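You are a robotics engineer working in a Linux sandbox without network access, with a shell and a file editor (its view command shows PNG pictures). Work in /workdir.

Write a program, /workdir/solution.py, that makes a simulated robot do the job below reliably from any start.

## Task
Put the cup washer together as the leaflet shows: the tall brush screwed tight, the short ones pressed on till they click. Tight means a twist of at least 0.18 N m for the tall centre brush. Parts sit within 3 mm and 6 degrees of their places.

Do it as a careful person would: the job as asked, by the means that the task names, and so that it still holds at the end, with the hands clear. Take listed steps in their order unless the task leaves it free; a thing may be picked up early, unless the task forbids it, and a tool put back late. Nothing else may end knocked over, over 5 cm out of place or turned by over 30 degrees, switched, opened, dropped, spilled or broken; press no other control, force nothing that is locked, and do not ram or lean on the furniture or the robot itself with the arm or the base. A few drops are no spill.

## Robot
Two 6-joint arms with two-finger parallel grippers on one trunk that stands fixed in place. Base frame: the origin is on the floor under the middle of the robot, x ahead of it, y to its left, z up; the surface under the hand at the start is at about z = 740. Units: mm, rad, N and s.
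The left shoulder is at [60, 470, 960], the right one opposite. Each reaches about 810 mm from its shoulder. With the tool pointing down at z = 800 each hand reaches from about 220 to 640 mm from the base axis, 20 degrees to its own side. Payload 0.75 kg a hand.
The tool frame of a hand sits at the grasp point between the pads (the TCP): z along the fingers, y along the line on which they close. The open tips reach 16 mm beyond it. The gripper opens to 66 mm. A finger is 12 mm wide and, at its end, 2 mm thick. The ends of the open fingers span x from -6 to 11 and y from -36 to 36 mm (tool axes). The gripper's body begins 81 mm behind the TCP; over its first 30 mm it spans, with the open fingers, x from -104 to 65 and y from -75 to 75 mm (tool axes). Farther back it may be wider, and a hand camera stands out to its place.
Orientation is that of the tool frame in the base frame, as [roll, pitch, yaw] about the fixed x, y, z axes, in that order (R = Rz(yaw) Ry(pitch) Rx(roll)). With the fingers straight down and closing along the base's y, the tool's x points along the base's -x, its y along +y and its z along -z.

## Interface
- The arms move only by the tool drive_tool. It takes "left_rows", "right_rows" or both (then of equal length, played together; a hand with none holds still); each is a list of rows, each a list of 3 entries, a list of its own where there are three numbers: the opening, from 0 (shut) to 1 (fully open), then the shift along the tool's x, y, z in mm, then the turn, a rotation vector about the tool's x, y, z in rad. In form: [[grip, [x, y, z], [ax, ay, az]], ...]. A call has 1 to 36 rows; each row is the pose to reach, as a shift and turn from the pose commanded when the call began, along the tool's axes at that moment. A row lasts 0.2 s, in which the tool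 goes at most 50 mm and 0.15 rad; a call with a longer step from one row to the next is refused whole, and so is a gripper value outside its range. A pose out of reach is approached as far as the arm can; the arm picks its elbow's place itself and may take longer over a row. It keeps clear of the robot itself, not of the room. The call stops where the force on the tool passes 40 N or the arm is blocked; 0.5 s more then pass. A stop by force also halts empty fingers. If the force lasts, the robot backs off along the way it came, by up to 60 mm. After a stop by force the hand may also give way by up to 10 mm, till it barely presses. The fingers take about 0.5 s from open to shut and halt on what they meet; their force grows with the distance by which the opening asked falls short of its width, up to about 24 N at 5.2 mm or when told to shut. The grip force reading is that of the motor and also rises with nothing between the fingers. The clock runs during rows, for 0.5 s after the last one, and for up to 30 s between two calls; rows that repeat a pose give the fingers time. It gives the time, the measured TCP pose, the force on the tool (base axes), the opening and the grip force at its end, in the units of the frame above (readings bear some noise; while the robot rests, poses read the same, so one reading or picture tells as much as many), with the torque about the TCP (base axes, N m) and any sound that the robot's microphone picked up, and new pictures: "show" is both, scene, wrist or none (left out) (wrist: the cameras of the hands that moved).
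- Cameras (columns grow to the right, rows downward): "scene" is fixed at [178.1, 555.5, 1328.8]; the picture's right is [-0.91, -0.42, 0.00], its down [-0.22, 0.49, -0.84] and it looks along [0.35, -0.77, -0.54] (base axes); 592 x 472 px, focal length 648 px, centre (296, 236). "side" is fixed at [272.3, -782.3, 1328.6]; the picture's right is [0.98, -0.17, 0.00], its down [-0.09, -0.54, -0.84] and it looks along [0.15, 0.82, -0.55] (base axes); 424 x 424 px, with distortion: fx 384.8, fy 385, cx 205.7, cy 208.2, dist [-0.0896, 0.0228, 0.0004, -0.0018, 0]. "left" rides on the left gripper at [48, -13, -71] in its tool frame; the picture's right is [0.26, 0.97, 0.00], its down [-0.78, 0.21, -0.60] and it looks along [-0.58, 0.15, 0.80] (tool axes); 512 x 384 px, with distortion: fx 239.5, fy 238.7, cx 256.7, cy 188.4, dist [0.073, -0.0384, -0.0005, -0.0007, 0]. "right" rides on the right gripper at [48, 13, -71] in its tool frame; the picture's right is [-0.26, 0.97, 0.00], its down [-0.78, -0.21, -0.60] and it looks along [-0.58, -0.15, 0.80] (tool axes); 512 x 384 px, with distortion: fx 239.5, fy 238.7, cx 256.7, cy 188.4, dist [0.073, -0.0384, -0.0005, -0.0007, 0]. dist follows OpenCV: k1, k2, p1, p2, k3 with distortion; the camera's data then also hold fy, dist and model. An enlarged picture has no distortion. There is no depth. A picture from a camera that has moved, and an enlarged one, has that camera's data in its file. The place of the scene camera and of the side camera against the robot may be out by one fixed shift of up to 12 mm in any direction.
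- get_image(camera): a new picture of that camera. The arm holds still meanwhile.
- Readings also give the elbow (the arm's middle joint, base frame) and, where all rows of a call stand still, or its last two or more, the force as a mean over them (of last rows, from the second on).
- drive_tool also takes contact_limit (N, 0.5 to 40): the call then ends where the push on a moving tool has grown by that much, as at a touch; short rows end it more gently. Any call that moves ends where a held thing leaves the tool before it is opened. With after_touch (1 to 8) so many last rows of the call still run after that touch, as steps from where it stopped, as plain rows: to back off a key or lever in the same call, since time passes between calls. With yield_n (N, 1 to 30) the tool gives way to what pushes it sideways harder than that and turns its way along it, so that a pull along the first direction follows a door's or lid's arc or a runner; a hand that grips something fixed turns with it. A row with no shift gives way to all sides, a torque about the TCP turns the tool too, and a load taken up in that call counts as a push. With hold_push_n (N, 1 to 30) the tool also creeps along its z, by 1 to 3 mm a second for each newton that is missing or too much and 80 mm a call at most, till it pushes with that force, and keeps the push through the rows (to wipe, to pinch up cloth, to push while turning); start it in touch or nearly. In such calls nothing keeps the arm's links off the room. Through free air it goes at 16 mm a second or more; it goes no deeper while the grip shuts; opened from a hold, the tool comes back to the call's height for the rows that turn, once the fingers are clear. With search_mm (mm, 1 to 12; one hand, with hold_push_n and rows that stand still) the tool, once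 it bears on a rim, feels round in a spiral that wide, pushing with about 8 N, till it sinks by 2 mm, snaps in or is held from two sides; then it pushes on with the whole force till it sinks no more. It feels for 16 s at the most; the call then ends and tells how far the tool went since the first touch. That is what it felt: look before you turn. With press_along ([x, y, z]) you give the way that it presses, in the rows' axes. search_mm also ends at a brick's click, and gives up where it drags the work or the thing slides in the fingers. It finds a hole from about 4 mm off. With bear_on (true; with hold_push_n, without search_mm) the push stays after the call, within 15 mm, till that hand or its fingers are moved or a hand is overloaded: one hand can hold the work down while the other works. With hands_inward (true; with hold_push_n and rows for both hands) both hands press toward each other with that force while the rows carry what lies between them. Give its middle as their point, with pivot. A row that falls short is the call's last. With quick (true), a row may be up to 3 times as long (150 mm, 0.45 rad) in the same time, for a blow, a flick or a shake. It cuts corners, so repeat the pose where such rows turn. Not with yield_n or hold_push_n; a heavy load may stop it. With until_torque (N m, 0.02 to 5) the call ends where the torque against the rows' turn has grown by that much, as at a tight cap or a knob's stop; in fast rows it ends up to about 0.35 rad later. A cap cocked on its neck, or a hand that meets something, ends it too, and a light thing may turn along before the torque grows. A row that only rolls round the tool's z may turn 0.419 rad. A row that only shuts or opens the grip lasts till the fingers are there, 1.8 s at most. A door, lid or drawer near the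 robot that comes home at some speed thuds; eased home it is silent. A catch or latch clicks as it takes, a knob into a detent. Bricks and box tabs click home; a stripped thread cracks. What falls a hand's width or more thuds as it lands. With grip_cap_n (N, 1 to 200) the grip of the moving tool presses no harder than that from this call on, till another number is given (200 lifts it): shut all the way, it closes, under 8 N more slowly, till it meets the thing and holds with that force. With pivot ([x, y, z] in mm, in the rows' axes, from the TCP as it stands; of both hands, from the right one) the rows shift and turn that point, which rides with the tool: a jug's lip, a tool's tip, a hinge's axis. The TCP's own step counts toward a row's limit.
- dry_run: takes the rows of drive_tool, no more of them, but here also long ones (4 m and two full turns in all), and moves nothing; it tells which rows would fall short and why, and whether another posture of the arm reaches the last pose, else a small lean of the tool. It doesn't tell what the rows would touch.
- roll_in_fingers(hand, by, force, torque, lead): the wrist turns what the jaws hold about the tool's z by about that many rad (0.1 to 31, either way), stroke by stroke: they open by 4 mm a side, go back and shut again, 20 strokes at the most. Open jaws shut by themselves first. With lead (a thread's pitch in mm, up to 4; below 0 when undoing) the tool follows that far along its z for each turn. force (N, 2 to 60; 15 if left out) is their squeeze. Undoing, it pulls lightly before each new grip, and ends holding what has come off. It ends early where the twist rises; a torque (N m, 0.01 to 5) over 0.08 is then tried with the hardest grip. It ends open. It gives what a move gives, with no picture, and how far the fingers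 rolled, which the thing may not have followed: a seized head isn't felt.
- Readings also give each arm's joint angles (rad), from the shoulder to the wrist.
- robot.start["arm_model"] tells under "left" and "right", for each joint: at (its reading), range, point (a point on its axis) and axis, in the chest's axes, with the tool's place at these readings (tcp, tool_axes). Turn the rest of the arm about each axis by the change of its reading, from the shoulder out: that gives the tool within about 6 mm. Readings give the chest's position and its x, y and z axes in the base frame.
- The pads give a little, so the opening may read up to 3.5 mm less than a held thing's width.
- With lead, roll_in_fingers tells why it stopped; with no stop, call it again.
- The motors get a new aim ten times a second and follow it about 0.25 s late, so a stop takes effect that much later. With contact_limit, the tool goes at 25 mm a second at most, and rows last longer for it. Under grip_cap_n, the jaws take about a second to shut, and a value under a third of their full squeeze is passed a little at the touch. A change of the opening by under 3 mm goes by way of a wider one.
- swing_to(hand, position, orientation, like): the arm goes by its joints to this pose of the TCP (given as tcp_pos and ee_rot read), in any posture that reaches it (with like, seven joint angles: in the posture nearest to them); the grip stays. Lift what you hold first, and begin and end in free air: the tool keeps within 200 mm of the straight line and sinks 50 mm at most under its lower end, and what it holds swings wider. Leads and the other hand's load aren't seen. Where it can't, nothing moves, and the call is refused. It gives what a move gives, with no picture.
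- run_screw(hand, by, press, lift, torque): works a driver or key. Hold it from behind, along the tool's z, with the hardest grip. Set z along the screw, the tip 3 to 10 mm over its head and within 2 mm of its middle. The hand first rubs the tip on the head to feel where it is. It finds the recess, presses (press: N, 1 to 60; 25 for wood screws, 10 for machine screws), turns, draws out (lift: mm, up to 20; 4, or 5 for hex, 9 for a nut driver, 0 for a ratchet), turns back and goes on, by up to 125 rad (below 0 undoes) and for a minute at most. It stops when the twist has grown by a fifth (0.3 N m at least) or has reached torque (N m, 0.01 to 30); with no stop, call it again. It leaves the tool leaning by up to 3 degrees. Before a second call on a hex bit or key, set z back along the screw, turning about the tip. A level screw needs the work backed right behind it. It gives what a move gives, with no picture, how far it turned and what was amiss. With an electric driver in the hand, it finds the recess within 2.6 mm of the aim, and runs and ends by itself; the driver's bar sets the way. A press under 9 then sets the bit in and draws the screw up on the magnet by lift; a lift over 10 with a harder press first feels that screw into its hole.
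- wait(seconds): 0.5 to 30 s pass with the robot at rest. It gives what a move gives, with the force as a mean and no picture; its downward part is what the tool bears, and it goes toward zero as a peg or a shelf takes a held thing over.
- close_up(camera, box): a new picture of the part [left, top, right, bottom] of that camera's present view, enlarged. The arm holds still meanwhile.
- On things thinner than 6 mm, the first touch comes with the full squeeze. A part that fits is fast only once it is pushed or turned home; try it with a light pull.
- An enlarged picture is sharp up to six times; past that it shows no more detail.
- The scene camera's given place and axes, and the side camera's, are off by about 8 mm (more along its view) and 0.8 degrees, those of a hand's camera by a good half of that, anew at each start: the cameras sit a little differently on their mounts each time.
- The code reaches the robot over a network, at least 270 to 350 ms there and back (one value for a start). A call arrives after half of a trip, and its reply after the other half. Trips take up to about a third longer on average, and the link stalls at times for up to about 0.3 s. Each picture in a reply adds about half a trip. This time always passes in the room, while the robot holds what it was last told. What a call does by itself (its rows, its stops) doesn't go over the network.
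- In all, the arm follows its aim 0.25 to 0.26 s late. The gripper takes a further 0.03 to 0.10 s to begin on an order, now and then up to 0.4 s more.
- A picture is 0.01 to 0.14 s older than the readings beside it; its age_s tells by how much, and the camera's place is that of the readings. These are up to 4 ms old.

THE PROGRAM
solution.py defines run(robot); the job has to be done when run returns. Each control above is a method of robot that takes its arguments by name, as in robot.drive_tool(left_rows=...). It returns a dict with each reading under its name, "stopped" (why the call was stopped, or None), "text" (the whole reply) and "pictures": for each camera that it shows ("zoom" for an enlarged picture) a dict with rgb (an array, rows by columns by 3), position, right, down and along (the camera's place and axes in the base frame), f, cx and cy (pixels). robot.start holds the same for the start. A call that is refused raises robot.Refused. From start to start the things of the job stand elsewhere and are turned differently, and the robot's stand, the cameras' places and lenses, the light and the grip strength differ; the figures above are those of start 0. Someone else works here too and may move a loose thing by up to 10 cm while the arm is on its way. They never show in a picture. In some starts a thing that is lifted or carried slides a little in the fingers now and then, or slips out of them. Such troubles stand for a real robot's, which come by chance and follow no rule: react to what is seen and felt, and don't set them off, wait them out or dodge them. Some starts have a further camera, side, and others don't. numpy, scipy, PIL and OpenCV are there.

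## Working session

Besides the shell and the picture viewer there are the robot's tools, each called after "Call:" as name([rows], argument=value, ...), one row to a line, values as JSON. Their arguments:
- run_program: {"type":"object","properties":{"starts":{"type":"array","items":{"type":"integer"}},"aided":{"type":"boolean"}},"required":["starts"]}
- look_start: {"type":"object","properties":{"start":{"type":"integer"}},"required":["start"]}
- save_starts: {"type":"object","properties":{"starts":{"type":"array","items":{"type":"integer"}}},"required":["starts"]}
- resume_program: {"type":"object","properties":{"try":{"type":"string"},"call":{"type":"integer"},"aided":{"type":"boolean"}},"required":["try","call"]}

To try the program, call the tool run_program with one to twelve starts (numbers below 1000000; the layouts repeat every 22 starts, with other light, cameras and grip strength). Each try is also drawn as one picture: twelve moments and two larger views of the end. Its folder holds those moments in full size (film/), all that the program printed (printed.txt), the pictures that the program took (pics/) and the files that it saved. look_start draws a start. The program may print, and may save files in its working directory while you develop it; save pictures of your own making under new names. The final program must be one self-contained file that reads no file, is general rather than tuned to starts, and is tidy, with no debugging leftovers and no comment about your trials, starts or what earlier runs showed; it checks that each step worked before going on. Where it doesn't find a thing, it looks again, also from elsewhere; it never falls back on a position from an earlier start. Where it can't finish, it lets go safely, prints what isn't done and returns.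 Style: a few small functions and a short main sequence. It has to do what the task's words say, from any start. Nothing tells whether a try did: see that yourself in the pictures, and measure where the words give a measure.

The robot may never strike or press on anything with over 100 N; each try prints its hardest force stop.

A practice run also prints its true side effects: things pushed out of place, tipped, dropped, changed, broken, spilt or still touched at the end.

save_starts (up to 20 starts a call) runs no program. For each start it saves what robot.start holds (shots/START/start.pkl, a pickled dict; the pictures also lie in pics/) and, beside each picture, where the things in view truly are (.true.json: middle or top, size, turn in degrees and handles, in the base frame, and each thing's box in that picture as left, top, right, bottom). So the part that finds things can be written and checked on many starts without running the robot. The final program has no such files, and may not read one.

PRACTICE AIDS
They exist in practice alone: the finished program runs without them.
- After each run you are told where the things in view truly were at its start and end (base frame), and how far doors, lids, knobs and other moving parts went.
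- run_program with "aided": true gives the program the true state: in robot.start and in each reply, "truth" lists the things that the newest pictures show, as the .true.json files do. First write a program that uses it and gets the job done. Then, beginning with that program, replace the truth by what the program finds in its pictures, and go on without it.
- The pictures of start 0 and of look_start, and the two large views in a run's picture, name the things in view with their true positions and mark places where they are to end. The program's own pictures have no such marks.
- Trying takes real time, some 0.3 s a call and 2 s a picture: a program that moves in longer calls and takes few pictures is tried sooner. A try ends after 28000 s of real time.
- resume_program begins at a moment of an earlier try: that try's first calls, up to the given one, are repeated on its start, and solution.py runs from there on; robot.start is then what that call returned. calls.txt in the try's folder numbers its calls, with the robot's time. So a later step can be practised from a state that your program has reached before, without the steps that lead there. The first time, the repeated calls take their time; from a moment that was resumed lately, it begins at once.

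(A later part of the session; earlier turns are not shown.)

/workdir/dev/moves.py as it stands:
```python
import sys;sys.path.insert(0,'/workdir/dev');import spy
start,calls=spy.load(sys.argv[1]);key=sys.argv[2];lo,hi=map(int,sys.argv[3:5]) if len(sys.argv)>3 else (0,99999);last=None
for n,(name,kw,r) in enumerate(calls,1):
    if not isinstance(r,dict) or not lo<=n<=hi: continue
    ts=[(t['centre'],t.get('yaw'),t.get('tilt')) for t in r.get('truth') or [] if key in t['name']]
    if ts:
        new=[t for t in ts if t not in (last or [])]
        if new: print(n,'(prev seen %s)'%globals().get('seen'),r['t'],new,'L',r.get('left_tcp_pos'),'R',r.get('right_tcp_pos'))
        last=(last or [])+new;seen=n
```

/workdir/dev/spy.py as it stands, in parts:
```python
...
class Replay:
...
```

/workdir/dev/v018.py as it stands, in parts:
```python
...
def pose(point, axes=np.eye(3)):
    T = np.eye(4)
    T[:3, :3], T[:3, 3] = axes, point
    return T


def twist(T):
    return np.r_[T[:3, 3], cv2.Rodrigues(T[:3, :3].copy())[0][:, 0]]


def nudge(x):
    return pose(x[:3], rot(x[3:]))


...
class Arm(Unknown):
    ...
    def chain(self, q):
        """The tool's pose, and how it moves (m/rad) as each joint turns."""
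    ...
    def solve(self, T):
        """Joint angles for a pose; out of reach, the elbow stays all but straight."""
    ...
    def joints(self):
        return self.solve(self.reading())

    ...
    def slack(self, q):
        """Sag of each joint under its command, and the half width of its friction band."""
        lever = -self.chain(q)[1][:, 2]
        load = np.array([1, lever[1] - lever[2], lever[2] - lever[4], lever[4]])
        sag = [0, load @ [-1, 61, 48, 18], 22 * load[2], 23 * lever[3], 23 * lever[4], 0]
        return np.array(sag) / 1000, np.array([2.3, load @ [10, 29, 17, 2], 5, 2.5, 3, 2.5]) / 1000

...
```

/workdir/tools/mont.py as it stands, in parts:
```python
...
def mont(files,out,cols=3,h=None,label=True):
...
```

```bash
cd /workdir && export OMP_NUM_THREADS=1 OPENBLAS_NUM_THREADS=1 && cat > tmp/a9.py <<'E'
exec(open('dev/off2.py').read())
R=spy.Replay('runs/019_start12');a=Arm(R,'left');S=[]
for name,kw,r in R.calls:
    if name=='swing_to':
        if kw['hand']=='left': cmd=pose(kw['position'],Rotation.from_euler('xyz',kw['orientation']).as_matrix());c0=cmd
        continue
    rows=[cmd@nudge(np.r_[w[1],w[2]]) for w in kw['left_rows']];q0=a.joints();a.reply=r;S.append((cmd,rows,a.joints(),q0));cmd=rows[-1]
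S=[s for k,s in enumerate(S) if k%135>=90]
def jac(q):
    Rm,ax=np.eye(3),[]
    for axis,an in zip(AXES,q): Rm=Rm@rot(axis*an);ax.append(Rm@axis)
    T,J=a.chain(q);return T,np.vstack([J.T,np.array(ax).T])
def ik(q,G,lam,tol,w):
    for it in range(30):
        T,J=jac(q);e=np.r_[(G-T)[:3,3]/1000,twist(pose(0,G[:3,:3]@T[:3,:3].T))[3:]]
        if norm(e[:3])<tol/1000 and norm(e[3:])<.02: break
        W=np.r_[1,1,1,w,w,w];J=J*W[:,None];q=q+J.T@np.linalg.solve(J@J.T+lam**2*np.eye(6),e*W)
    return q
obs=np.array([(s[2]-a.solve(s[1][-1])-a.slack(s[2])[0]) for s in S]);o=(obs[:,2]-obs[:,4])*1000;print(o.round())
for lam,tol,w in product((.02,.05,.1),(1,2,3),(.3,1)):
    P=[]
    for k,(c,rows,qm,q0) in enumerate(S):
        if k%45==0: q=a.solve(c)
        for G in rows: q=ik(q,G,lam,tol,w)
        P.append(q-a.solve(G))
    P=np.array(P);p=(P[:,2]-P[:,4])*1000;print(lam,tol,w,'corr %.2f std %.1f %.1f'%(np.corrcoef(p,o)[0,1],p.std(),o.std()))
E
python tmp/a9.py
```

```text
Traceback (most recent call last):
  File "/workdir/tmp/a9.py", line 2, in <module>
    R=spy.Replay('runs/019_start12');a=Arm(R,'left');S=[]
  File "/workdir/dev/spy.py", line 33, in __init__
    s.start,s.calls=load(run);s.n=0;s.truth=s.start.get('truth');s.t=0
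                    ~~~~^^^^^
  File "/workdir/dev/spy.py", line 21, in load
    f=open(run+'/calls.pkl','rb');start=pickle.load(f);calls=[]
FileNotFoundError: [Errno 2] No such file or directory: 'runs/019_start12/calls.pkl'
```

```bash
cd /workdir && export OMP_NUM_THREADS=1 OPENBLAS_NUM_THREADS=1 && python - <<'E'
s=open('tmp/a9.py').read()
s=s.replace("019_start12","018_start12").replace("for name,kw,r in R.calls:","for n,(name,kw,r) in enumerate(R.calls[:590],1):").replace("    rows=[cmd","    if 'left_rows' not in kw: continue\n    rows=[cmd").replace("a.joints(),q0))","a.joints(),q0,n))")
s=s.replace("S=[s for k,s in enumerate(S) if k%135>=90]","S=[s for s in S if s[4]>466]").replace("k%45==0","k==0")
open('tmp/a9.py','w').write(s)
E
python tmp/a9.py
```

```text
[ 22.  25.  14.   9.  -1.   8.   1.  34.  31. -15.  15.  -3.  19.  13.   0.  13.  -4.  -4.  -9.   0.   1.  -6.   4.  -9.  -8.   3.  -6.   6.   3. -11.   3.  10.  -0. -11.  -6.  -5.  20.  11.   8.
   3.   2.   0.  -6.  -7.  10.  -3.   2.  -1.  -7.  -9.   2.  -3.  12.   3. -14.   1.   7. -10.   3.  -7.   8.  -0.  -6. -11.  -8.  -6. -13.   2.   0.  -1. -11.   5.  -7.  -6. -17.  -4. -30. -14.
 -11.  -7.  -5.  -5.   9.  18. -15.  10. -23.  -7.  -9. -22.  -4. -26. -17. -30. -15.  -5.   4.  14.  -0.  -6.  -3.  13.   3. -16.   3.  -2.  -1.   8.  -5. -16.  -1. -15.   8.   3.  18. -15.  16.
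  -6. -28.   3.   7. -43.]Traceback (most recent call last):
  File "/workdir/tmp/a9.py", line 23, in <module>
    for k,(c,rows,qm,q0) in enumerate(S):
          ^^^^^^^^^^^^^^
ValueError: too many values to unpack (expected 4)
```

```bash
cd /workdir && export OMP_NUM_THREADS=1 OPENBLAS_NUM_THREADS=1 && sed -i 's/(c,rows,qm,q0) in/(c,rows,qm,q0,_) in/; s/;print(o.round())//' tmp/a9.py && python tmp/a9.py
```

```text
0.02 1 0.3 corr -0.20 std 2.0 12.2
0.02 1 1 corr -0.22 std 1.7 12.2
0.02 2 0.3 corr -0.02 std 4.6 12.2
0.02 2 1 corr -0.03 std 4.7 12.2
0.02 3 0.3 corr 0.11 std 4.9 12.2
0.02 3 1 corr 0.10 std 4.9 12.2
0.05 1 0.3 corr -0.04 std 5.4 12.2
0.05 1 1 corr -0.04 std 3.5 12.2
0.05 2 0.3 corr -0.02 std 8.3 12.2
0.05 2 1 corr -0.07 std 6.0 12.2
0.05 3 0.3 corr -0.02 std 11.4 12.2
0.05 3 1 corr -0.01 std 8.2 12.2
0.1 1 0.3 corr 0.06 std 12.4 12.2
0.1 1 1 corr 0.11 std 7.2 12.2
0.1 2 0.3 corr -0.02 std 20.9 12.2
0.1 2 1 corr -0.03 std 13.0 12.2
0.1 3 0.3 corr -0.03 std 26.8 12.2
0.1 3 1 corr -0.04 std 19.0 12.2
```

```bash
cd /workdir && export OMP_NUM_THREADS=1 OPENBLAS_NUM_THREADS=1 && cat > tmp/a10.py <<'E'
exec(open('dev/off2.py').read())
F=[];O=[];N=[]
for run in (0,2,3,8,11):
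    R=spy.Replay('runs/018_start%d'%run);A={n:Arm(R,n) for n in('left','right')};cmd={};prev=0
    for name,kw,r in R.calls:
        if name=='swing_to': cmd[kw['hand']]=pose(kw['position'],Rotation.from_euler('xyz',kw['orientation']).as_matrix());A[kw['hand']].reply=r
        if name!='drive_tool': continue
        h='left' if 'left_rows' in kw else 'right';a=A[h]
        Q=[a.solve(cmd[h])]+[a.solve(cmd[h]@nudge(np.r_[w[1],w[2]])) for w in kw[h+'_rows']];w=kw[h+'_rows'][-1];cmd[h]=cmd[h]@nudge(np.r_[w[1],w[2]])
        q0=a.joints();a.reply=r;q=a.joints();lag=q-Q[-1]-a.slack(q)[0];k=157*np.sin(q[2]-.196)
        o=(lag[2]-lag[4])/1.5*k
        ja=np.delete(r[h+'_joint angles'],2)*np.where(AXES[:,2],-a.side,1)
        if q[2]<1.1:
            if len(Q)>3 and abs(q-q0).max()<.06: F.append(np.r_[prev,(Q[-1]-Q[-2])[[1,2,4]]*k,(Q[-1]-Q[0])[[1,2]]*k,1]);O.append(o)
            if len(Q)==3 and abs(Q[-1]-Q[0]).max()<1e-6: N.append((q-q0)*1000)
            D=globals().setdefault('D',[]);D.append((q-ja)*1000)
        prev=o
F,O=np.array(F),np.array(O);c=np.linalg.lstsq(F,O,rcond=None)[0];print(len(O),c,O.std(),(O-F@c).std());print(np.std(D,0));print(np.int32(N)[:30].T)
E
python tmp/a10.py
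```

```text
279 [ 0.47  0.04 -0.03  0.37 -0.04 -0.03  0.06] 0.6432137043459951 0.5758044163395206
[0.69 1.17 2.04 1.03 1.64 1.3 ]
[[  0   0   0   0   0   0   0   0   0   1   0   0   0   0   0   0   0   0   0   0   0   0   0   0   0   0   0   0   0   0]
 [  0  -1   0   0   0   0   0   0  -1   0   0   0   0   0   0   0  -1   0   5   0  -2   0   0   2   0   0   0   0   0   2]
 [  0   3   1  -1  -1  -1  -3   0   8  -2   0   2   6  -2   0   1   5   0  -2  -3  15   0   1  -8   0  -4   0  -8   0  -6]
 [  0   1   2   0   0   0   0   0   0  -6   0  -2  -1   3   0   0   0   0  -1  -2   0   0   1   1   0   1  -2  -2  -4   1]
 [  0  -3   0   4   0   1   2  -1 -10   1  -3  -2  -6   6   0  -1  -1   0   2   1 -13  -1  -1   2   0   3   0   6  -7   4]
 [  0   0   0   1   0   0   2   0   0   5   0  -1   0   0   0   0   0   0   0   0   0   0   0   0   0   0   0   1   1   0]]
```

```bash
cd /workdir
python - <<'E'
import sys,cv2;sys.path.insert(0,'tools');from mont import mont
mont([cv2.resize(cv2.imread(f),(768,576),interpolation=cv2.INTER_AREA) for f in ['runs/018_start7/fit_0302_0.jpg','runs/018_start7/fit_0317_0.jpg']],'tmp/m.png',2)
E
python dev/moves.py runs/018_start7 "splash" 290 460 | cut -c1-90
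for d in runs/018_*; do echo -n "${d#*start} "; awk '/GRASP (pan|ring)/{k=$4} /GRASP (tall|short|foot)/{k=""} k&&/refit 1 (pan|ring)/{a=$0} k&&/refit 1 foot/{A=a;B=$0;n=0;go=1} go&&k&&/feel 0/{ if(n++==0){split(A,x,"err");split(B,y,"err");printf "%s %s |%s | ", k, substr(x[2],1,38),substr(y[2],1,18)}; if(n<6)printf "%s ",$6} go&&/refit 3|Mishap/{if(k)print "";go=0}' $d/out.txt; done 2>&1 | cut -c1-150
```

```text
290 (prev seen None) 747.1 [([326.0, -200.0, 749.0], -70.0, 0)] L [355.7, 483.1, 1062.9] R
308 (prev seen 307) 788.1 [([326.0, -199.0, 749.0], -70.0, 0)] L [355.7, 483.1, 1062.9] R 
309 (prev seen 308) 791.4 [([325.0, -201.0, 787.0], -70.0, 0)] L [355.7, 483.1, 1062.9] R 
310 (prev seen 309) 795.0 [([324.0, -201.0, 951.0], -71.0, 0)] L [355.7, 483.1, 1062.9] R 
311 (prev seen 310) 798.5 [([278.0, -106.0, 951.0], -129.0, 1)] L [355.7, 483.1, 1062.9] R
312 (prev seen 311) 801.7 [([293.0, -14.0, 952.0], -178.0, 1)] L [355.7, 483.1, 1062.9] R 
313 (prev seen 312) 804.8 [([293.0, -13.0, 804.0], -178.0, 1)] L [355.7, 483.1, 1062.9] R 
315 (prev seen 314) 807.8 [([291.0, -12.0, 792.0], -178.0, 0)] L [355.7, 483.1, 1062.9] R 
318 (prev seen 317) 811.8 [([292.0, -12.0, 792.0], -178.0, 0)] L [355.7, 483.1, 1062.9] R 
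319 (prev seen 318) 813.5 [([292.0, -12.0, 793.0], -178.0, 0)] L [355.7, 483.1, 1062.9] R 
320 (prev seen 319) 815.1 [([292.0, -12.0, 789.0], -178.0, 0)] L [355.7, 483.1, 1062.9] R 
321 (prev seen 320) 816.8 [([293.0, -12.0, 788.0], -178.0, 0)] L [355.7, 483.1, 1062.9] R 
322 (prev seen 321) 818.7 [([292.0, -11.0, 787.0], -178.0, 0)] L [355.7, 483.1, 1062.9] R 
323 (prev seen 322) 820.7 [([292.0, -12.0, 787.0], -178.0, 2)] L [355.7, 483.1, 1062.9] R 
324 (prev seen 323) 823.0 [([292.0, -12.0, 788.0], -178.0, 4)] L [355.7, 483.1, 1062.9] R 
325 (prev seen 324) 825.0 [([292.0, -13.0, 789.0], -178.0, 0)] L [355.7, 483.1, 1062.9] R 
326 (prev seen 325) 826.9 [([294.0, -12.0, 789.0], -178.0, 0)] L [355.7, 483.1, 1062.9] R 
327 (prev seen 326) 828.6 [([296.0, -12.0, 791.0], -178.0, 0)] L [355.7, 483.1, 1062.9] R 
328 (prev seen 327) 830.4 [([296.0, -11.0, 787.0], -178.0, 1)] L [355.7, 483.1, 1062.9] R 
329 (prev seen 328) 832.3 [([296.0, -11.0, 788.0], -177.0, 2)] L [355.7, 483.1, 1062.9] R 
330 (prev seen 329) 834.5 [([296.0, -11.0, 790.0], -177.0, 5)] L [355.7, 483.1, 1062.9] R 
331 (prev seen 330) 836.5 [([295.0, -12.0, 790.0], -178.0, 1)] L [355.7, 483.1, 1062.9] R 
332 (prev seen 331) 838.4 [([293.0, -11.0, 790.0], -178.0, 1)] L [355.7, 483.1, 1062.9] R 
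333 (prev seen 332) 840.1 [([294.0, -9.0, 789.0], -178.0, 1)] L [355.7, 483.1, 1062.9] R [
334 (prev seen 333) 841.9 [([294.0, -7.0, 787.0], -178.0, 1)] L [355.7, 483.1, 1062.9] R [
335 (prev seen 334) 843.9 [([295.0, -7.0, 788.0], -178.0, 2)] L [355.7, 483.1, 1062.9] R [
336 (prev seen 335) 846.2 [([295.0, -7.0, 789.0], -177.0, 3)] L [355.7, 483.1, 1062.9] R [
337 (prev seen 336) 848.0 [([293.0, -10.0, 790.0], -178.0, 1)] L [355.7, 483.1, 1062.9] R 
338 (prev seen 337) 849.6 [([291.0, -10.0, 789.0], -178.0, 1)] L [355.7, 483.1, 1062.9] R 
339 (prev seen 338) 851.3 [([290.0, -8.0, 790.0], -178.0, 1)] L [355.7, 483.1, 1062.9] R [
340 (prev seen 339) 853.1 [([291.0, -8.0, 787.0], -178.0, 1)] L [355.7, 483.1, 1062.9] R [
341 (prev seen 340) 855.2 [([291.0, -7.0, 787.0], -177.0, 1)] L [355.7, 483.1, 1062.9] R [
342 (prev seen 341) 857.0 [([290.0, -10.0, 790.0], -178.0, 1)] L [355.7, 483.1, 1062.9] R 
343 (prev seen 342) 858.6 [([289.0, -12.0, 787.0], -178.0, 1)] L [355.7, 483.1, 1062.9] R 
344 (prev seen 343) 860.5 [([288.0, -12.0, 791.0], -178.0, 1)] L [355.7, 483.1, 1062.9] R 
345 (prev seen 344) 862.3 [([289.0, -11.0, 787.0], -178.0, 0)] L [355.7, 483.1, 1062.9] R 
346 (prev seen 345) 864.4 [([289.0, -11.0, 788.0], -177.0, 2)] L [355.7, 483.1, 1062.9] R 
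347 (prev seen 346) 866.6 [([289.0, -11.0, 786.0], -177.0, 5)] L [355.7, 483.1, 1062.9] R 
348 (prev seen 347) 868.6 [([289.0, -12.0, 791.0], -178.0, 3)] L [355.7, 483.1, 1062.9] R 
349 (prev seen 348) 870.3 [([290.0, -14.0, 790.0], -178.0, 3)] L [355.7, 483.1, 1062.9] R 
350 (prev seen 349) 871.9 [([291.0, -15.0, 791.0], -178.0, 3)] L [355.7, 483.1, 1062.9] R 
351 (prev seen 350) 873.8 [([291.0, -15.0, 788.0], -178.0, 3)] L [355.7, 483.1, 1062.9] R 
352 (prev seen 351) 875.8 [([291.0, -14.0, 788.0], -178.0, 4)] L [355.7, 483.1, 1062.9] R 
353 (prev seen 352) 878.0 [([291.0, -13.0, 787.0], -177.0, 4)] L [355.7, 483.1, 1062.9] R 
354 (prev seen 353) 880.1 [([290.0, -15.0, 791.0], -178.0, 0)] L [355.7, 483.1, 1062.9] R 
355 (prev seen 354) 881.9 [([292.0, -15.0, 790.0], -178.0, 0)] L [355.7, 483.1, 1062.9] R 
356 (prev seen 355) 883.6 [([294.0, -16.0, 791.0], -178.0, 0)] L [355.7, 483.1, 1062.9] R 
357 (prev seen 356) 885.4 [([294.0, -15.0, 787.0], -178.0, 1)] L [355.7, 483.1, 1062.9] R 
358 (prev seen 357) 887.2 [([294.0, -14.0, 788.0], -177.0, 2)] L [355.7, 483.1, 1062.9] R 
359 (prev seen 358) 889.5 [([294.0, -14.0, 788.0], -177.0, 4)] L [355.7, 483.1, 1062.9] R 
360 (prev seen 359) 891.5 [([293.0, -16.0, 790.0], -178.0, 2)] L [355.7, 483.1, 1062.9] R 
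361 (prev seen 360) 893.6 [([297.0, -13.0, 789.0], -178.0, 2)] L [355.7, 483.1, 1062.9] R 
362 (prev seen 361) 895.2 [([298.0, -12.0, 790.0], -178.0, 2)] L [355.7, 483.1, 1062.9] R 
363 (prev seen 362) 897.0 [([299.0, -11.0, 787.0], -178.0, 2)] L [355.7, 483.1, 1062.9] R 
364 (prev seen 363) 899.1 [([300.0, -11.0, 788.0], -177.0, 2)] L [355.7, 483.1, 1062.9] R 
365 (prev seen 364) 901.3 [([300.0, -11.0, 788.0], -177.0, 3)] L [355.7, 483.1, 1062.9] R 
366 (prev seen 365) 903.4 [([298.0, -14.0, 790.0], -178.0, 1)] L [355.7, 483.1, 1062.9] R 
367 (prev seen 366) 905.2 [([297.0, -10.0, 788.0], -178.0, 1)] L [355.7, 483.1, 1062.9] R 
368 (prev seen 367) 907.0 [([297.0, -8.0, 791.0], -178.0, 1)] L [355.7, 483.1, 1062.9] R [
369 (prev seen 368) 908.9 [([297.0, -9.0, 787.0], -178.0, 1)] L [355.7, 483.1, 1062.9] R [
370 (prev seen 369) 910.7 [([298.0, -9.0, 788.0], -177.0, 2)] L [355.7, 483.1, 1062.9] R [
371 (prev seen 370) 912.7 [([298.0, -8.0, 788.0], -177.0, 3)] L [355.7, 483.1, 1062.9] R [
372 (prev seen 371) 914.6 [([296.0, -10.0, 790.0], -178.0, 1)] L [355.7, 483.1, 1062.9] R 
373 (prev seen 372) 916.4 [([295.0, -8.0, 789.0], -178.0, 1)] L [355.7, 483.1, 1062.9] R [
374 (prev seen 373) 918.2 [([295.0, -5.0, 790.0], -178.0, 1)] L [355.7, 483.1, 1062.9] R [
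375 (prev seen 374) 920.0 [([294.0, -6.0, 787.0], -178.0, 1)] L [355.7, 483.1, 1062.9] R [
376 (prev seen 375) 921.9 [([295.0, -6.0, 788.0], -177.0, 2)] L [355.7, 483.1, 1062.9] R [
377 (prev seen 376) 924.1 [([295.0, -6.0, 789.0], -177.0, 3)] L [355.7, 483.1, 1062.9] R [
379 (prev seen 378) 928.0 [([292.0, -6.0, 789.0], -178.0, 1)] L [355.7, 483.1, 1062.9] R [
380 (prev seen 379) 929.6 [([293.0, -6.0, 791.0], -178.0, 1)] L [355.7, 483.1, 1062.9] R [
381 (prev seen 380) 931.5 [([292.0, -5.0, 787.0], -178.0, 1)] L [355.7, 483.1, 1062.9] R [
382 (prev seen 381) 933.3 [([292.0, -5.0, 788.0], -177.0, 2)] L [355.7, 483.1, 1062.9] R [
383 (prev seen 382) 935.6 [([293.0, -5.0, 789.0], -177.0, 4)] L [355.7, 483.1, 1062.9] R [
384 (prev seen 383) 937.6 [([291.0, -7.0, 791.0], -178.0, 1)] L [355.7, 483.1, 1062.9] R [
385 (prev seen 384) 939.2 [([289.0, -6.0, 789.0], -178.0, 1)] L [355.7, 483.1, 1062.9] R [
386 (prev seen 385) 940.9 [([288.0, -7.0, 792.0], -178.0, 1)] L [355.7, 483.1, 1062.9] R [
387 (prev seen 386) 942.7 [([289.0, -6.0, 787.0], -178.0, 1)] L [355.7, 483.1, 1062.9] R [
388 (prev seen 387) 944.5 [([289.0, -6.0, 788.0], -177.0, 1)] L [355.7, 483.1, 1062.9] R [
389 (prev seen 388) 946.8 [([290.0, -6.0, 789.0], -177.0, 3)] L [355.7, 483.1, 1062.9] R [
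390 (prev seen 389) 948.7 [([289.0, -7.0, 790.0], -178.0, 1)] L [355.7, 483.1, 1062.9] R [
391 (prev seen 390) 950.5 [([287.0, -9.0, 790.0], -178.0, 1)] L [355.7, 483.1, 1062.9] R [
393 (prev seen 392) 954.0 [([287.0, -8.0, 787.0], -178.0, 1)] L [355.7, 483.1, 1062.9] R [
394 (prev seen 393) 955.8 [([287.0, -8.0, 787.0], -177.0, 1)] L [355.7, 483.1, 1062.9] R [
395 (prev seen 394) 958.1 [([287.0, -8.0, 789.0], -177.0, 3)] L [355.7, 483.1, 1062.9] R [
396 (prev seen 395) 959.9 [([286.0, -10.0, 791.0], -178.0, 1)] L [355.7, 483.1, 1062.9] R 
397 (prev seen 396) 961.5 [([285.0, -12.0, 789.0], -178.0, 1)] L [355.7, 483.1, 1062.9] R 
398 (prev seen 397) 963.2 [([286.0, -12.0, 790.0], -178.0, 1)] L [355.7, 483.1, 1062.9] R 
399 (prev seen 398) 965.0 [([286.0, -11.0, 787.0], -178.0, 1)] L [355.7, 483.1, 1062.9] R 
401 (prev seen 400) 969.1 [([286.0, -11.0, 789.0], -177.0, 3)] L [355.7, 483.1, 1062.9] R 
402 (prev seen 401) 970.9 [([285.0, -14.0, 789.0], -178.0, 1)] L [355.7, 483.1, 1062.9] R 
403 (prev seen 402) 972.5 [([287.0, -15.0, 789.0], -178.0, 1)] L [355.7, 483.1, 1062.9] R 
404 (prev seen 403) 974.2 [([287.0, -15.0, 790.0], -178.0, 1)] L [355.7, 483.1, 1062.9] R 
405 (prev seen 404) 976.0 [([287.0, -15.0, 788.0], -178.0, 1)] L [355.7, 483.1, 1062.9] R 
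406 (prev seen 405) 978.2 [([287.0, -15.0, 788.0], -177.0, 2)] L [355.7, 483.1, 1062.9] R 
407 (prev seen 406) 980.3 [([287.0, -15.0, 789.0], -177.0, 3)] L [355.7, 483.1, 1062.9] R 
408 (prev seen 407) 982.3 [([287.0, -16.0, 790.0], -178.0, 1)] L [355.7, 483.1, 1062.9] R 
409 (prev seen 408) 984.0 [([288.0, -17.0, 791.0], -178.0, 1)] L [355.7, 483.1, 1062.9] R 
410 (prev seen 409) 985.6 [([289.0, -17.0, 790.0], -178.0, 0)] L [355.7, 483.1, 1062.9] R 
411 (prev seen 410) 987.4 [([288.0, -17.0, 787.0], -178.0, 1)] L [355.7, 483.1, 1062.9] R 
412 (prev seen 411) 989.2 [([289.0, -17.0, 788.0], -177.0, 2)] L [355.7, 483.1, 1062.9] R 
413 (prev seen 412) 991.3 [([289.0, -17.0, 789.0], -177.0, 4)] L [355.7, 483.1, 1062.9] R 
414 (prev seen 413) 993.3 [([288.0, -18.0, 790.0], -178.0, 1)] L [355.7, 483.1, 1062.9] R 
415 (prev seen 414) 995.1 [([291.0, -18.0, 792.0], -178.0, 1)] L [355.7, 483.1, 1062.9] R 
416 (prev seen 415) 996.8 [([293.0, -18.0, 791.0], -178.0, 1)] L [355.7, 483.1, 1062.9] R 
417 (prev seen 416) 998.6 [([293.0, -18.0, 787.0], -178.0, 1)] L [355.7, 483.1, 1062.9] R 
418 (prev seen 417) 1000.5 [([293.0, -18.0, 787.0], -177.0, 2)] L [355.7, 483.1, 1062.9] R
419 (prev seen 418) 1002.5 [([293.0, -19.0, 789.0], -177.0, 5)] L [355.7, 483.1, 1062.9] R
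420 (prev seen 419) 1004.5 [([291.0, -19.0, 790.0], -178.0, 1)] L [355.7, 483.1, 1062.9] R
421 (prev seen 420) 1006.4 [([294.0, -19.0, 789.0], -178.0, 1)] L [355.7, 483.1, 1062.9] R
422 (prev seen 421) 1008.2 [([296.0, -17.0, 790.0], -178.0, 0)] L [355.7, 483.1, 1062.9] R
423 (prev seen 422) 1010.0 [([295.0, -17.0, 787.0], -178.0, 1)] L [355.7, 483.1, 1062.9] R
424 (prev seen 423) 1011.9 [([296.0, -16.0, 787.0], -178.0, 2)] L [355.7, 483.1, 1062.9] R
425 (prev seen 424) 1013.9 [([296.0, -16.0, 788.0], -177.0, 4)] L [355.7, 483.1, 1062.9] R
427 (prev seen 426) 1017.8 [([296.0, -16.0, 789.0], -178.0, 1)] L [355.7, 483.1, 1062.9] R
428 (prev seen 427) 1019.8 [([298.0, -15.0, 790.0], -178.0, 1)] L [355.7, 483.1, 1062.9] R
429 (prev seen 428) 1021.7 [([297.0, -15.0, 788.0], -178.0, 1)] L [355.7, 483.1, 1062.9] R
430 (prev seen 429) 1023.7 [([298.0, -14.0, 787.0], -178.0, 1)] L [355.7, 483.1, 1062.9] R
431 (prev seen 430) 1025.8 [([298.0, -14.0, 788.0], -177.0, 3)] L [355.7, 483.1, 1062.9] R
432 (prev seen 431) 1027.9 [([298.0, -16.0, 791.0], -178.0, 1)] L [355.7, 483.1, 1062.9] R
433 (prev seen 432) 1029.6 [([297.0, -17.0, 802.0], -178.0, 1)] L [355.7, 483.1, 1062.9] R
434 (prev seen 433) 1034.0 [([304.0, -198.0, 804.0], 180.0, 1)] L [355.7, 483.1, 1062.9] R
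435 (prev seen 434) 1035.9 [([304.0, -200.0, 780.0], 180.0, 1)] L [355.7, 483.1, 1062.9] R
436 (prev seen 435) 1038.1 [([303.0, -200.0, 769.0], 180.0, 1)] L [355.7, 483.1, 1062.9] R
437 (prev seen 436) 1040.3 [([303.0, -200.0, 759.0], 179.0, 1)] L [355.7, 483.1, 1062.9] R
438 (prev seen 437) 1042.0 [([304.0, -199.0, 760.0], -180.0, 1)] L [355.7, 483.1, 1062.9] 
439 (prev seen 438) 1043.8 [([303.0, -199.0, 756.0], 180.0, 1)] L [355.7, 483.1, 1062.9] R
440 (prev seen 439) 1045.4 [([304.0, -199.0, 753.0], 180.0, 1)] L [355.7, 483.1, 1062.9] R
441 (prev seen 440) 1047.1 [([303.0, -199.0, 751.0], 180.0, 1)] L [355.7, 483.1, 1062.9] R
442 (prev seen 441) 1048.7 [([304.0, -199.0, 750.0], 180.0, 1)] L [355.7, 483.1, 1062.9] R
443 (prev seen 442) 1050.5 [([305.0, -197.0, 750.0], 180.0, 0)] L [355.7, 483.1, 1062.9] R
444 (prev seen 443) 1051.6 [([306.0, -197.0, 749.0], 180.0, 0)] L [355.7, 483.1, 1062.9] R
0 pan  [-2.8 -0.8  0.2] truetilt 1 sup 0.25  | [-3.4 -0.7  0.6]  | -0.2 
ring  [-1.9 -1.7  1.5] truetilt 0 sup 0.69  | [-3.5 -1.9  0.2]  | 1.4 
1 pan  [-0.1 -1.5  0.9] truetilt 0 sup 0.29  | [ 0.1 -0.7  0.8]  | 2.0 
ring  [ 1.3 -1.4  0.8] truetilt 0 sup 0.64  | [ 0.5 -0.7 -0.3]  | 29.1 18.5 18.0 2.7 
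10 pan  [0.  2.  4.5] truetilt 1 sup 0.30 x [ | [0.4 2.6 0. ] tru | 4.5 
ring  [0.9 2.1 0.9] truetilt 0 sup 0.67 x [ | [1.  2.2 0.4] tru | 0.6 
11 pan  [ 3.7 -2.2  0.3] truetilt 1 sup 0.32  | [ 2.5 -2.5 -0.3]  | -0.5 
ring  [ 3.3 -3.2  1.2] truetilt 1 sup 0.67  | [ 3.6 -2.  -0.3]  | 0.7 
12 pan  [-4.6 -1.1 -0. ] truetilt 0 sup 0.32  | [-4.6 -1.8 -0.4]  | 1.4 
2 pan  [ 1.   2.1 -0.7] truetilt 0 sup 0.37  | [ 0.9  2.1 -0.5]  | 0.9 
ring  [0.9 2.7 0.4] truetilt 0 sup 0.66 x [ | [ 1.5  2.2 -1. ]  | 0.8 
3 pan  [-1.7 -2.2  0.1] truetilt 0 sup 0.26  | [-1.3 -1.6  0. ]  | 0.7 
ring  [ 1.4 -1.3  0.9] truetilt 1 sup 0.70  | [-1.  -1.3 -0.6]  | 1.1 
5 pan  [-1.4 -1.6 -0.4] truetilt 0 sup 0.30  | [-1.5 -1.1 -0.3]  | 27.0 1.5 
ring  [-0.4 -0.8  0.6] truetilt 0 sup 0.70  | [-0.9 -0.3 -0.1]  | 3.4 
6 pan  [-4.   3.5  0. ] truetilt 1 sup 0.45  | [-5.9  3.6 -0.2]  | 0.5 
7 pan  [ 5.9  2.4 -1.2] truetilt 0 sup 0.25  | [ 6.3  2.  -0.7]  | 17.7 17.8 19.1 20.1 16.7 
pan  [ 5.7  2.5 -0.9] truetilt 0 sup 0.29  | [ 6.4  2.4 -0.2]  | 0.4 
ring  [ 5.   2.3 -0.8] truetilt 0 sup 0.65  | [ 6.4  2.3 -1.3]  | 1.0 
8 pan  [-4.  -0.9 -0.4] truetilt 0 sup 0.37  | [-4.3 -1.2 -0.7]  | 1.5 
ring  [-4.6 -0.7  0.3] truetilt 0 sup 0.72  | [-5.1 -1.1 -0.7]  | 1.4 
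9 pan  [-0.7 -2.4 -0. ] truetilt 1 sup 0.23  | [-1.3 -2.3  0.7]  | 1.1 
ring  [-1.3 -3.5  0.2] truetilt 0 sup 0.58  | [-1.3 -2.9 -0.5]  | 0.8 
```

View /workdir/tmp/m.png

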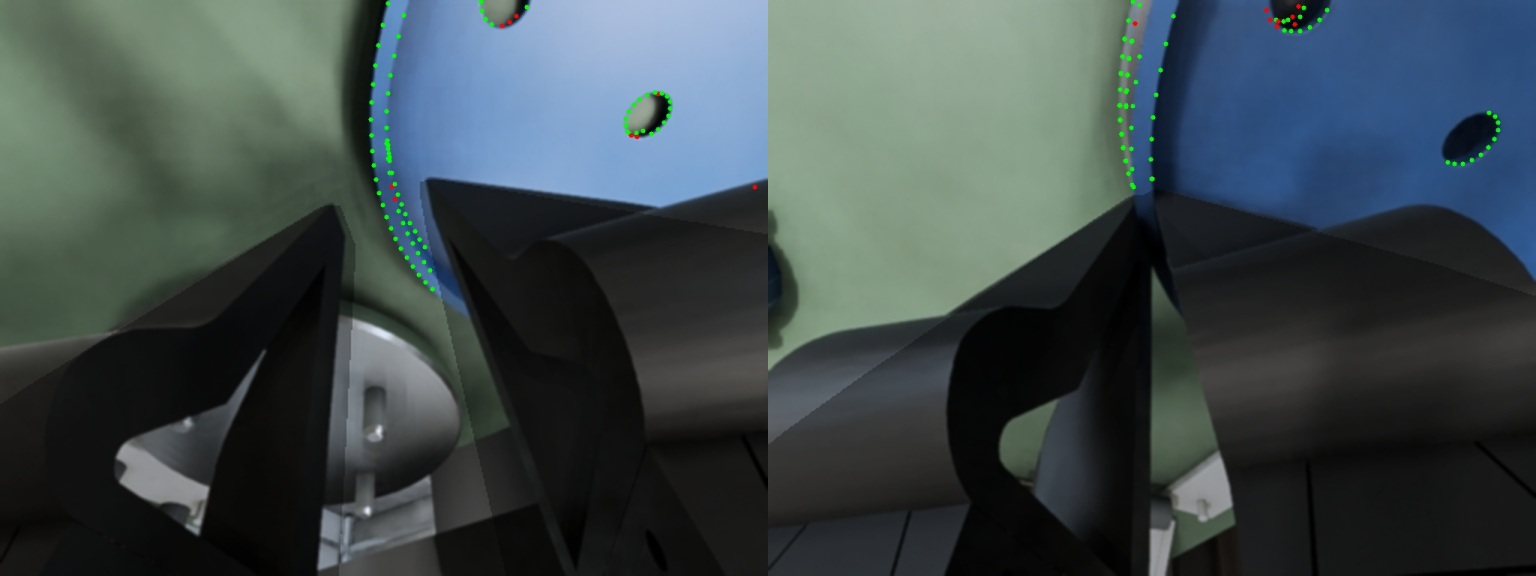

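```bash
cd /workdir && cat dev/stub.py && cat dev/build.py && cat dev/ed.py && wc -l dev/p*.py
```

```text
import sys
sys.path.insert(0,'/workdir/dev')
import build
MISHAPS=3
exec(build.code())
exec(open('/workdir/dev/dbg.py').read())
import glob
def source(): return ''.join(open(f).read() for f in sorted(glob.glob('/workdir/dev/p[0-9]_*.py')))
def code():
    import linecache
    s=source();linecache.cache['core']=(len(s),None,s.splitlines(True),'core');return compile(s,'core','exec')
import glob
def sub(a,b):
    fs=[f for f in sorted(glob.glob('/workdir/dev/p[0-9]_*.py')) if a in open(f).read()]
    assert len(fs)==1 and open(fs[0]).read().count(a)==1,('MATCHES',fs,a)
    s=open(fs[0]).read();open(fs[0],'w').write(s.replace(a,b))
def span(a,z,b):
    f,=[f for f in sorted(glob.glob('/workdir/dev/p[0-9]_*.py')) if a in open(f).read()]
    s=open(f).read();i=s.index(a);j=s.index(z,i) if z else len(s);open(f,'w').write(s[:i]+b+s[j:])
  238 dev/p1_arm.py
  482 dev/p2_see.py
  241 dev/p3_cell.py
  230 dev/p4_job.py
 1191 total
```

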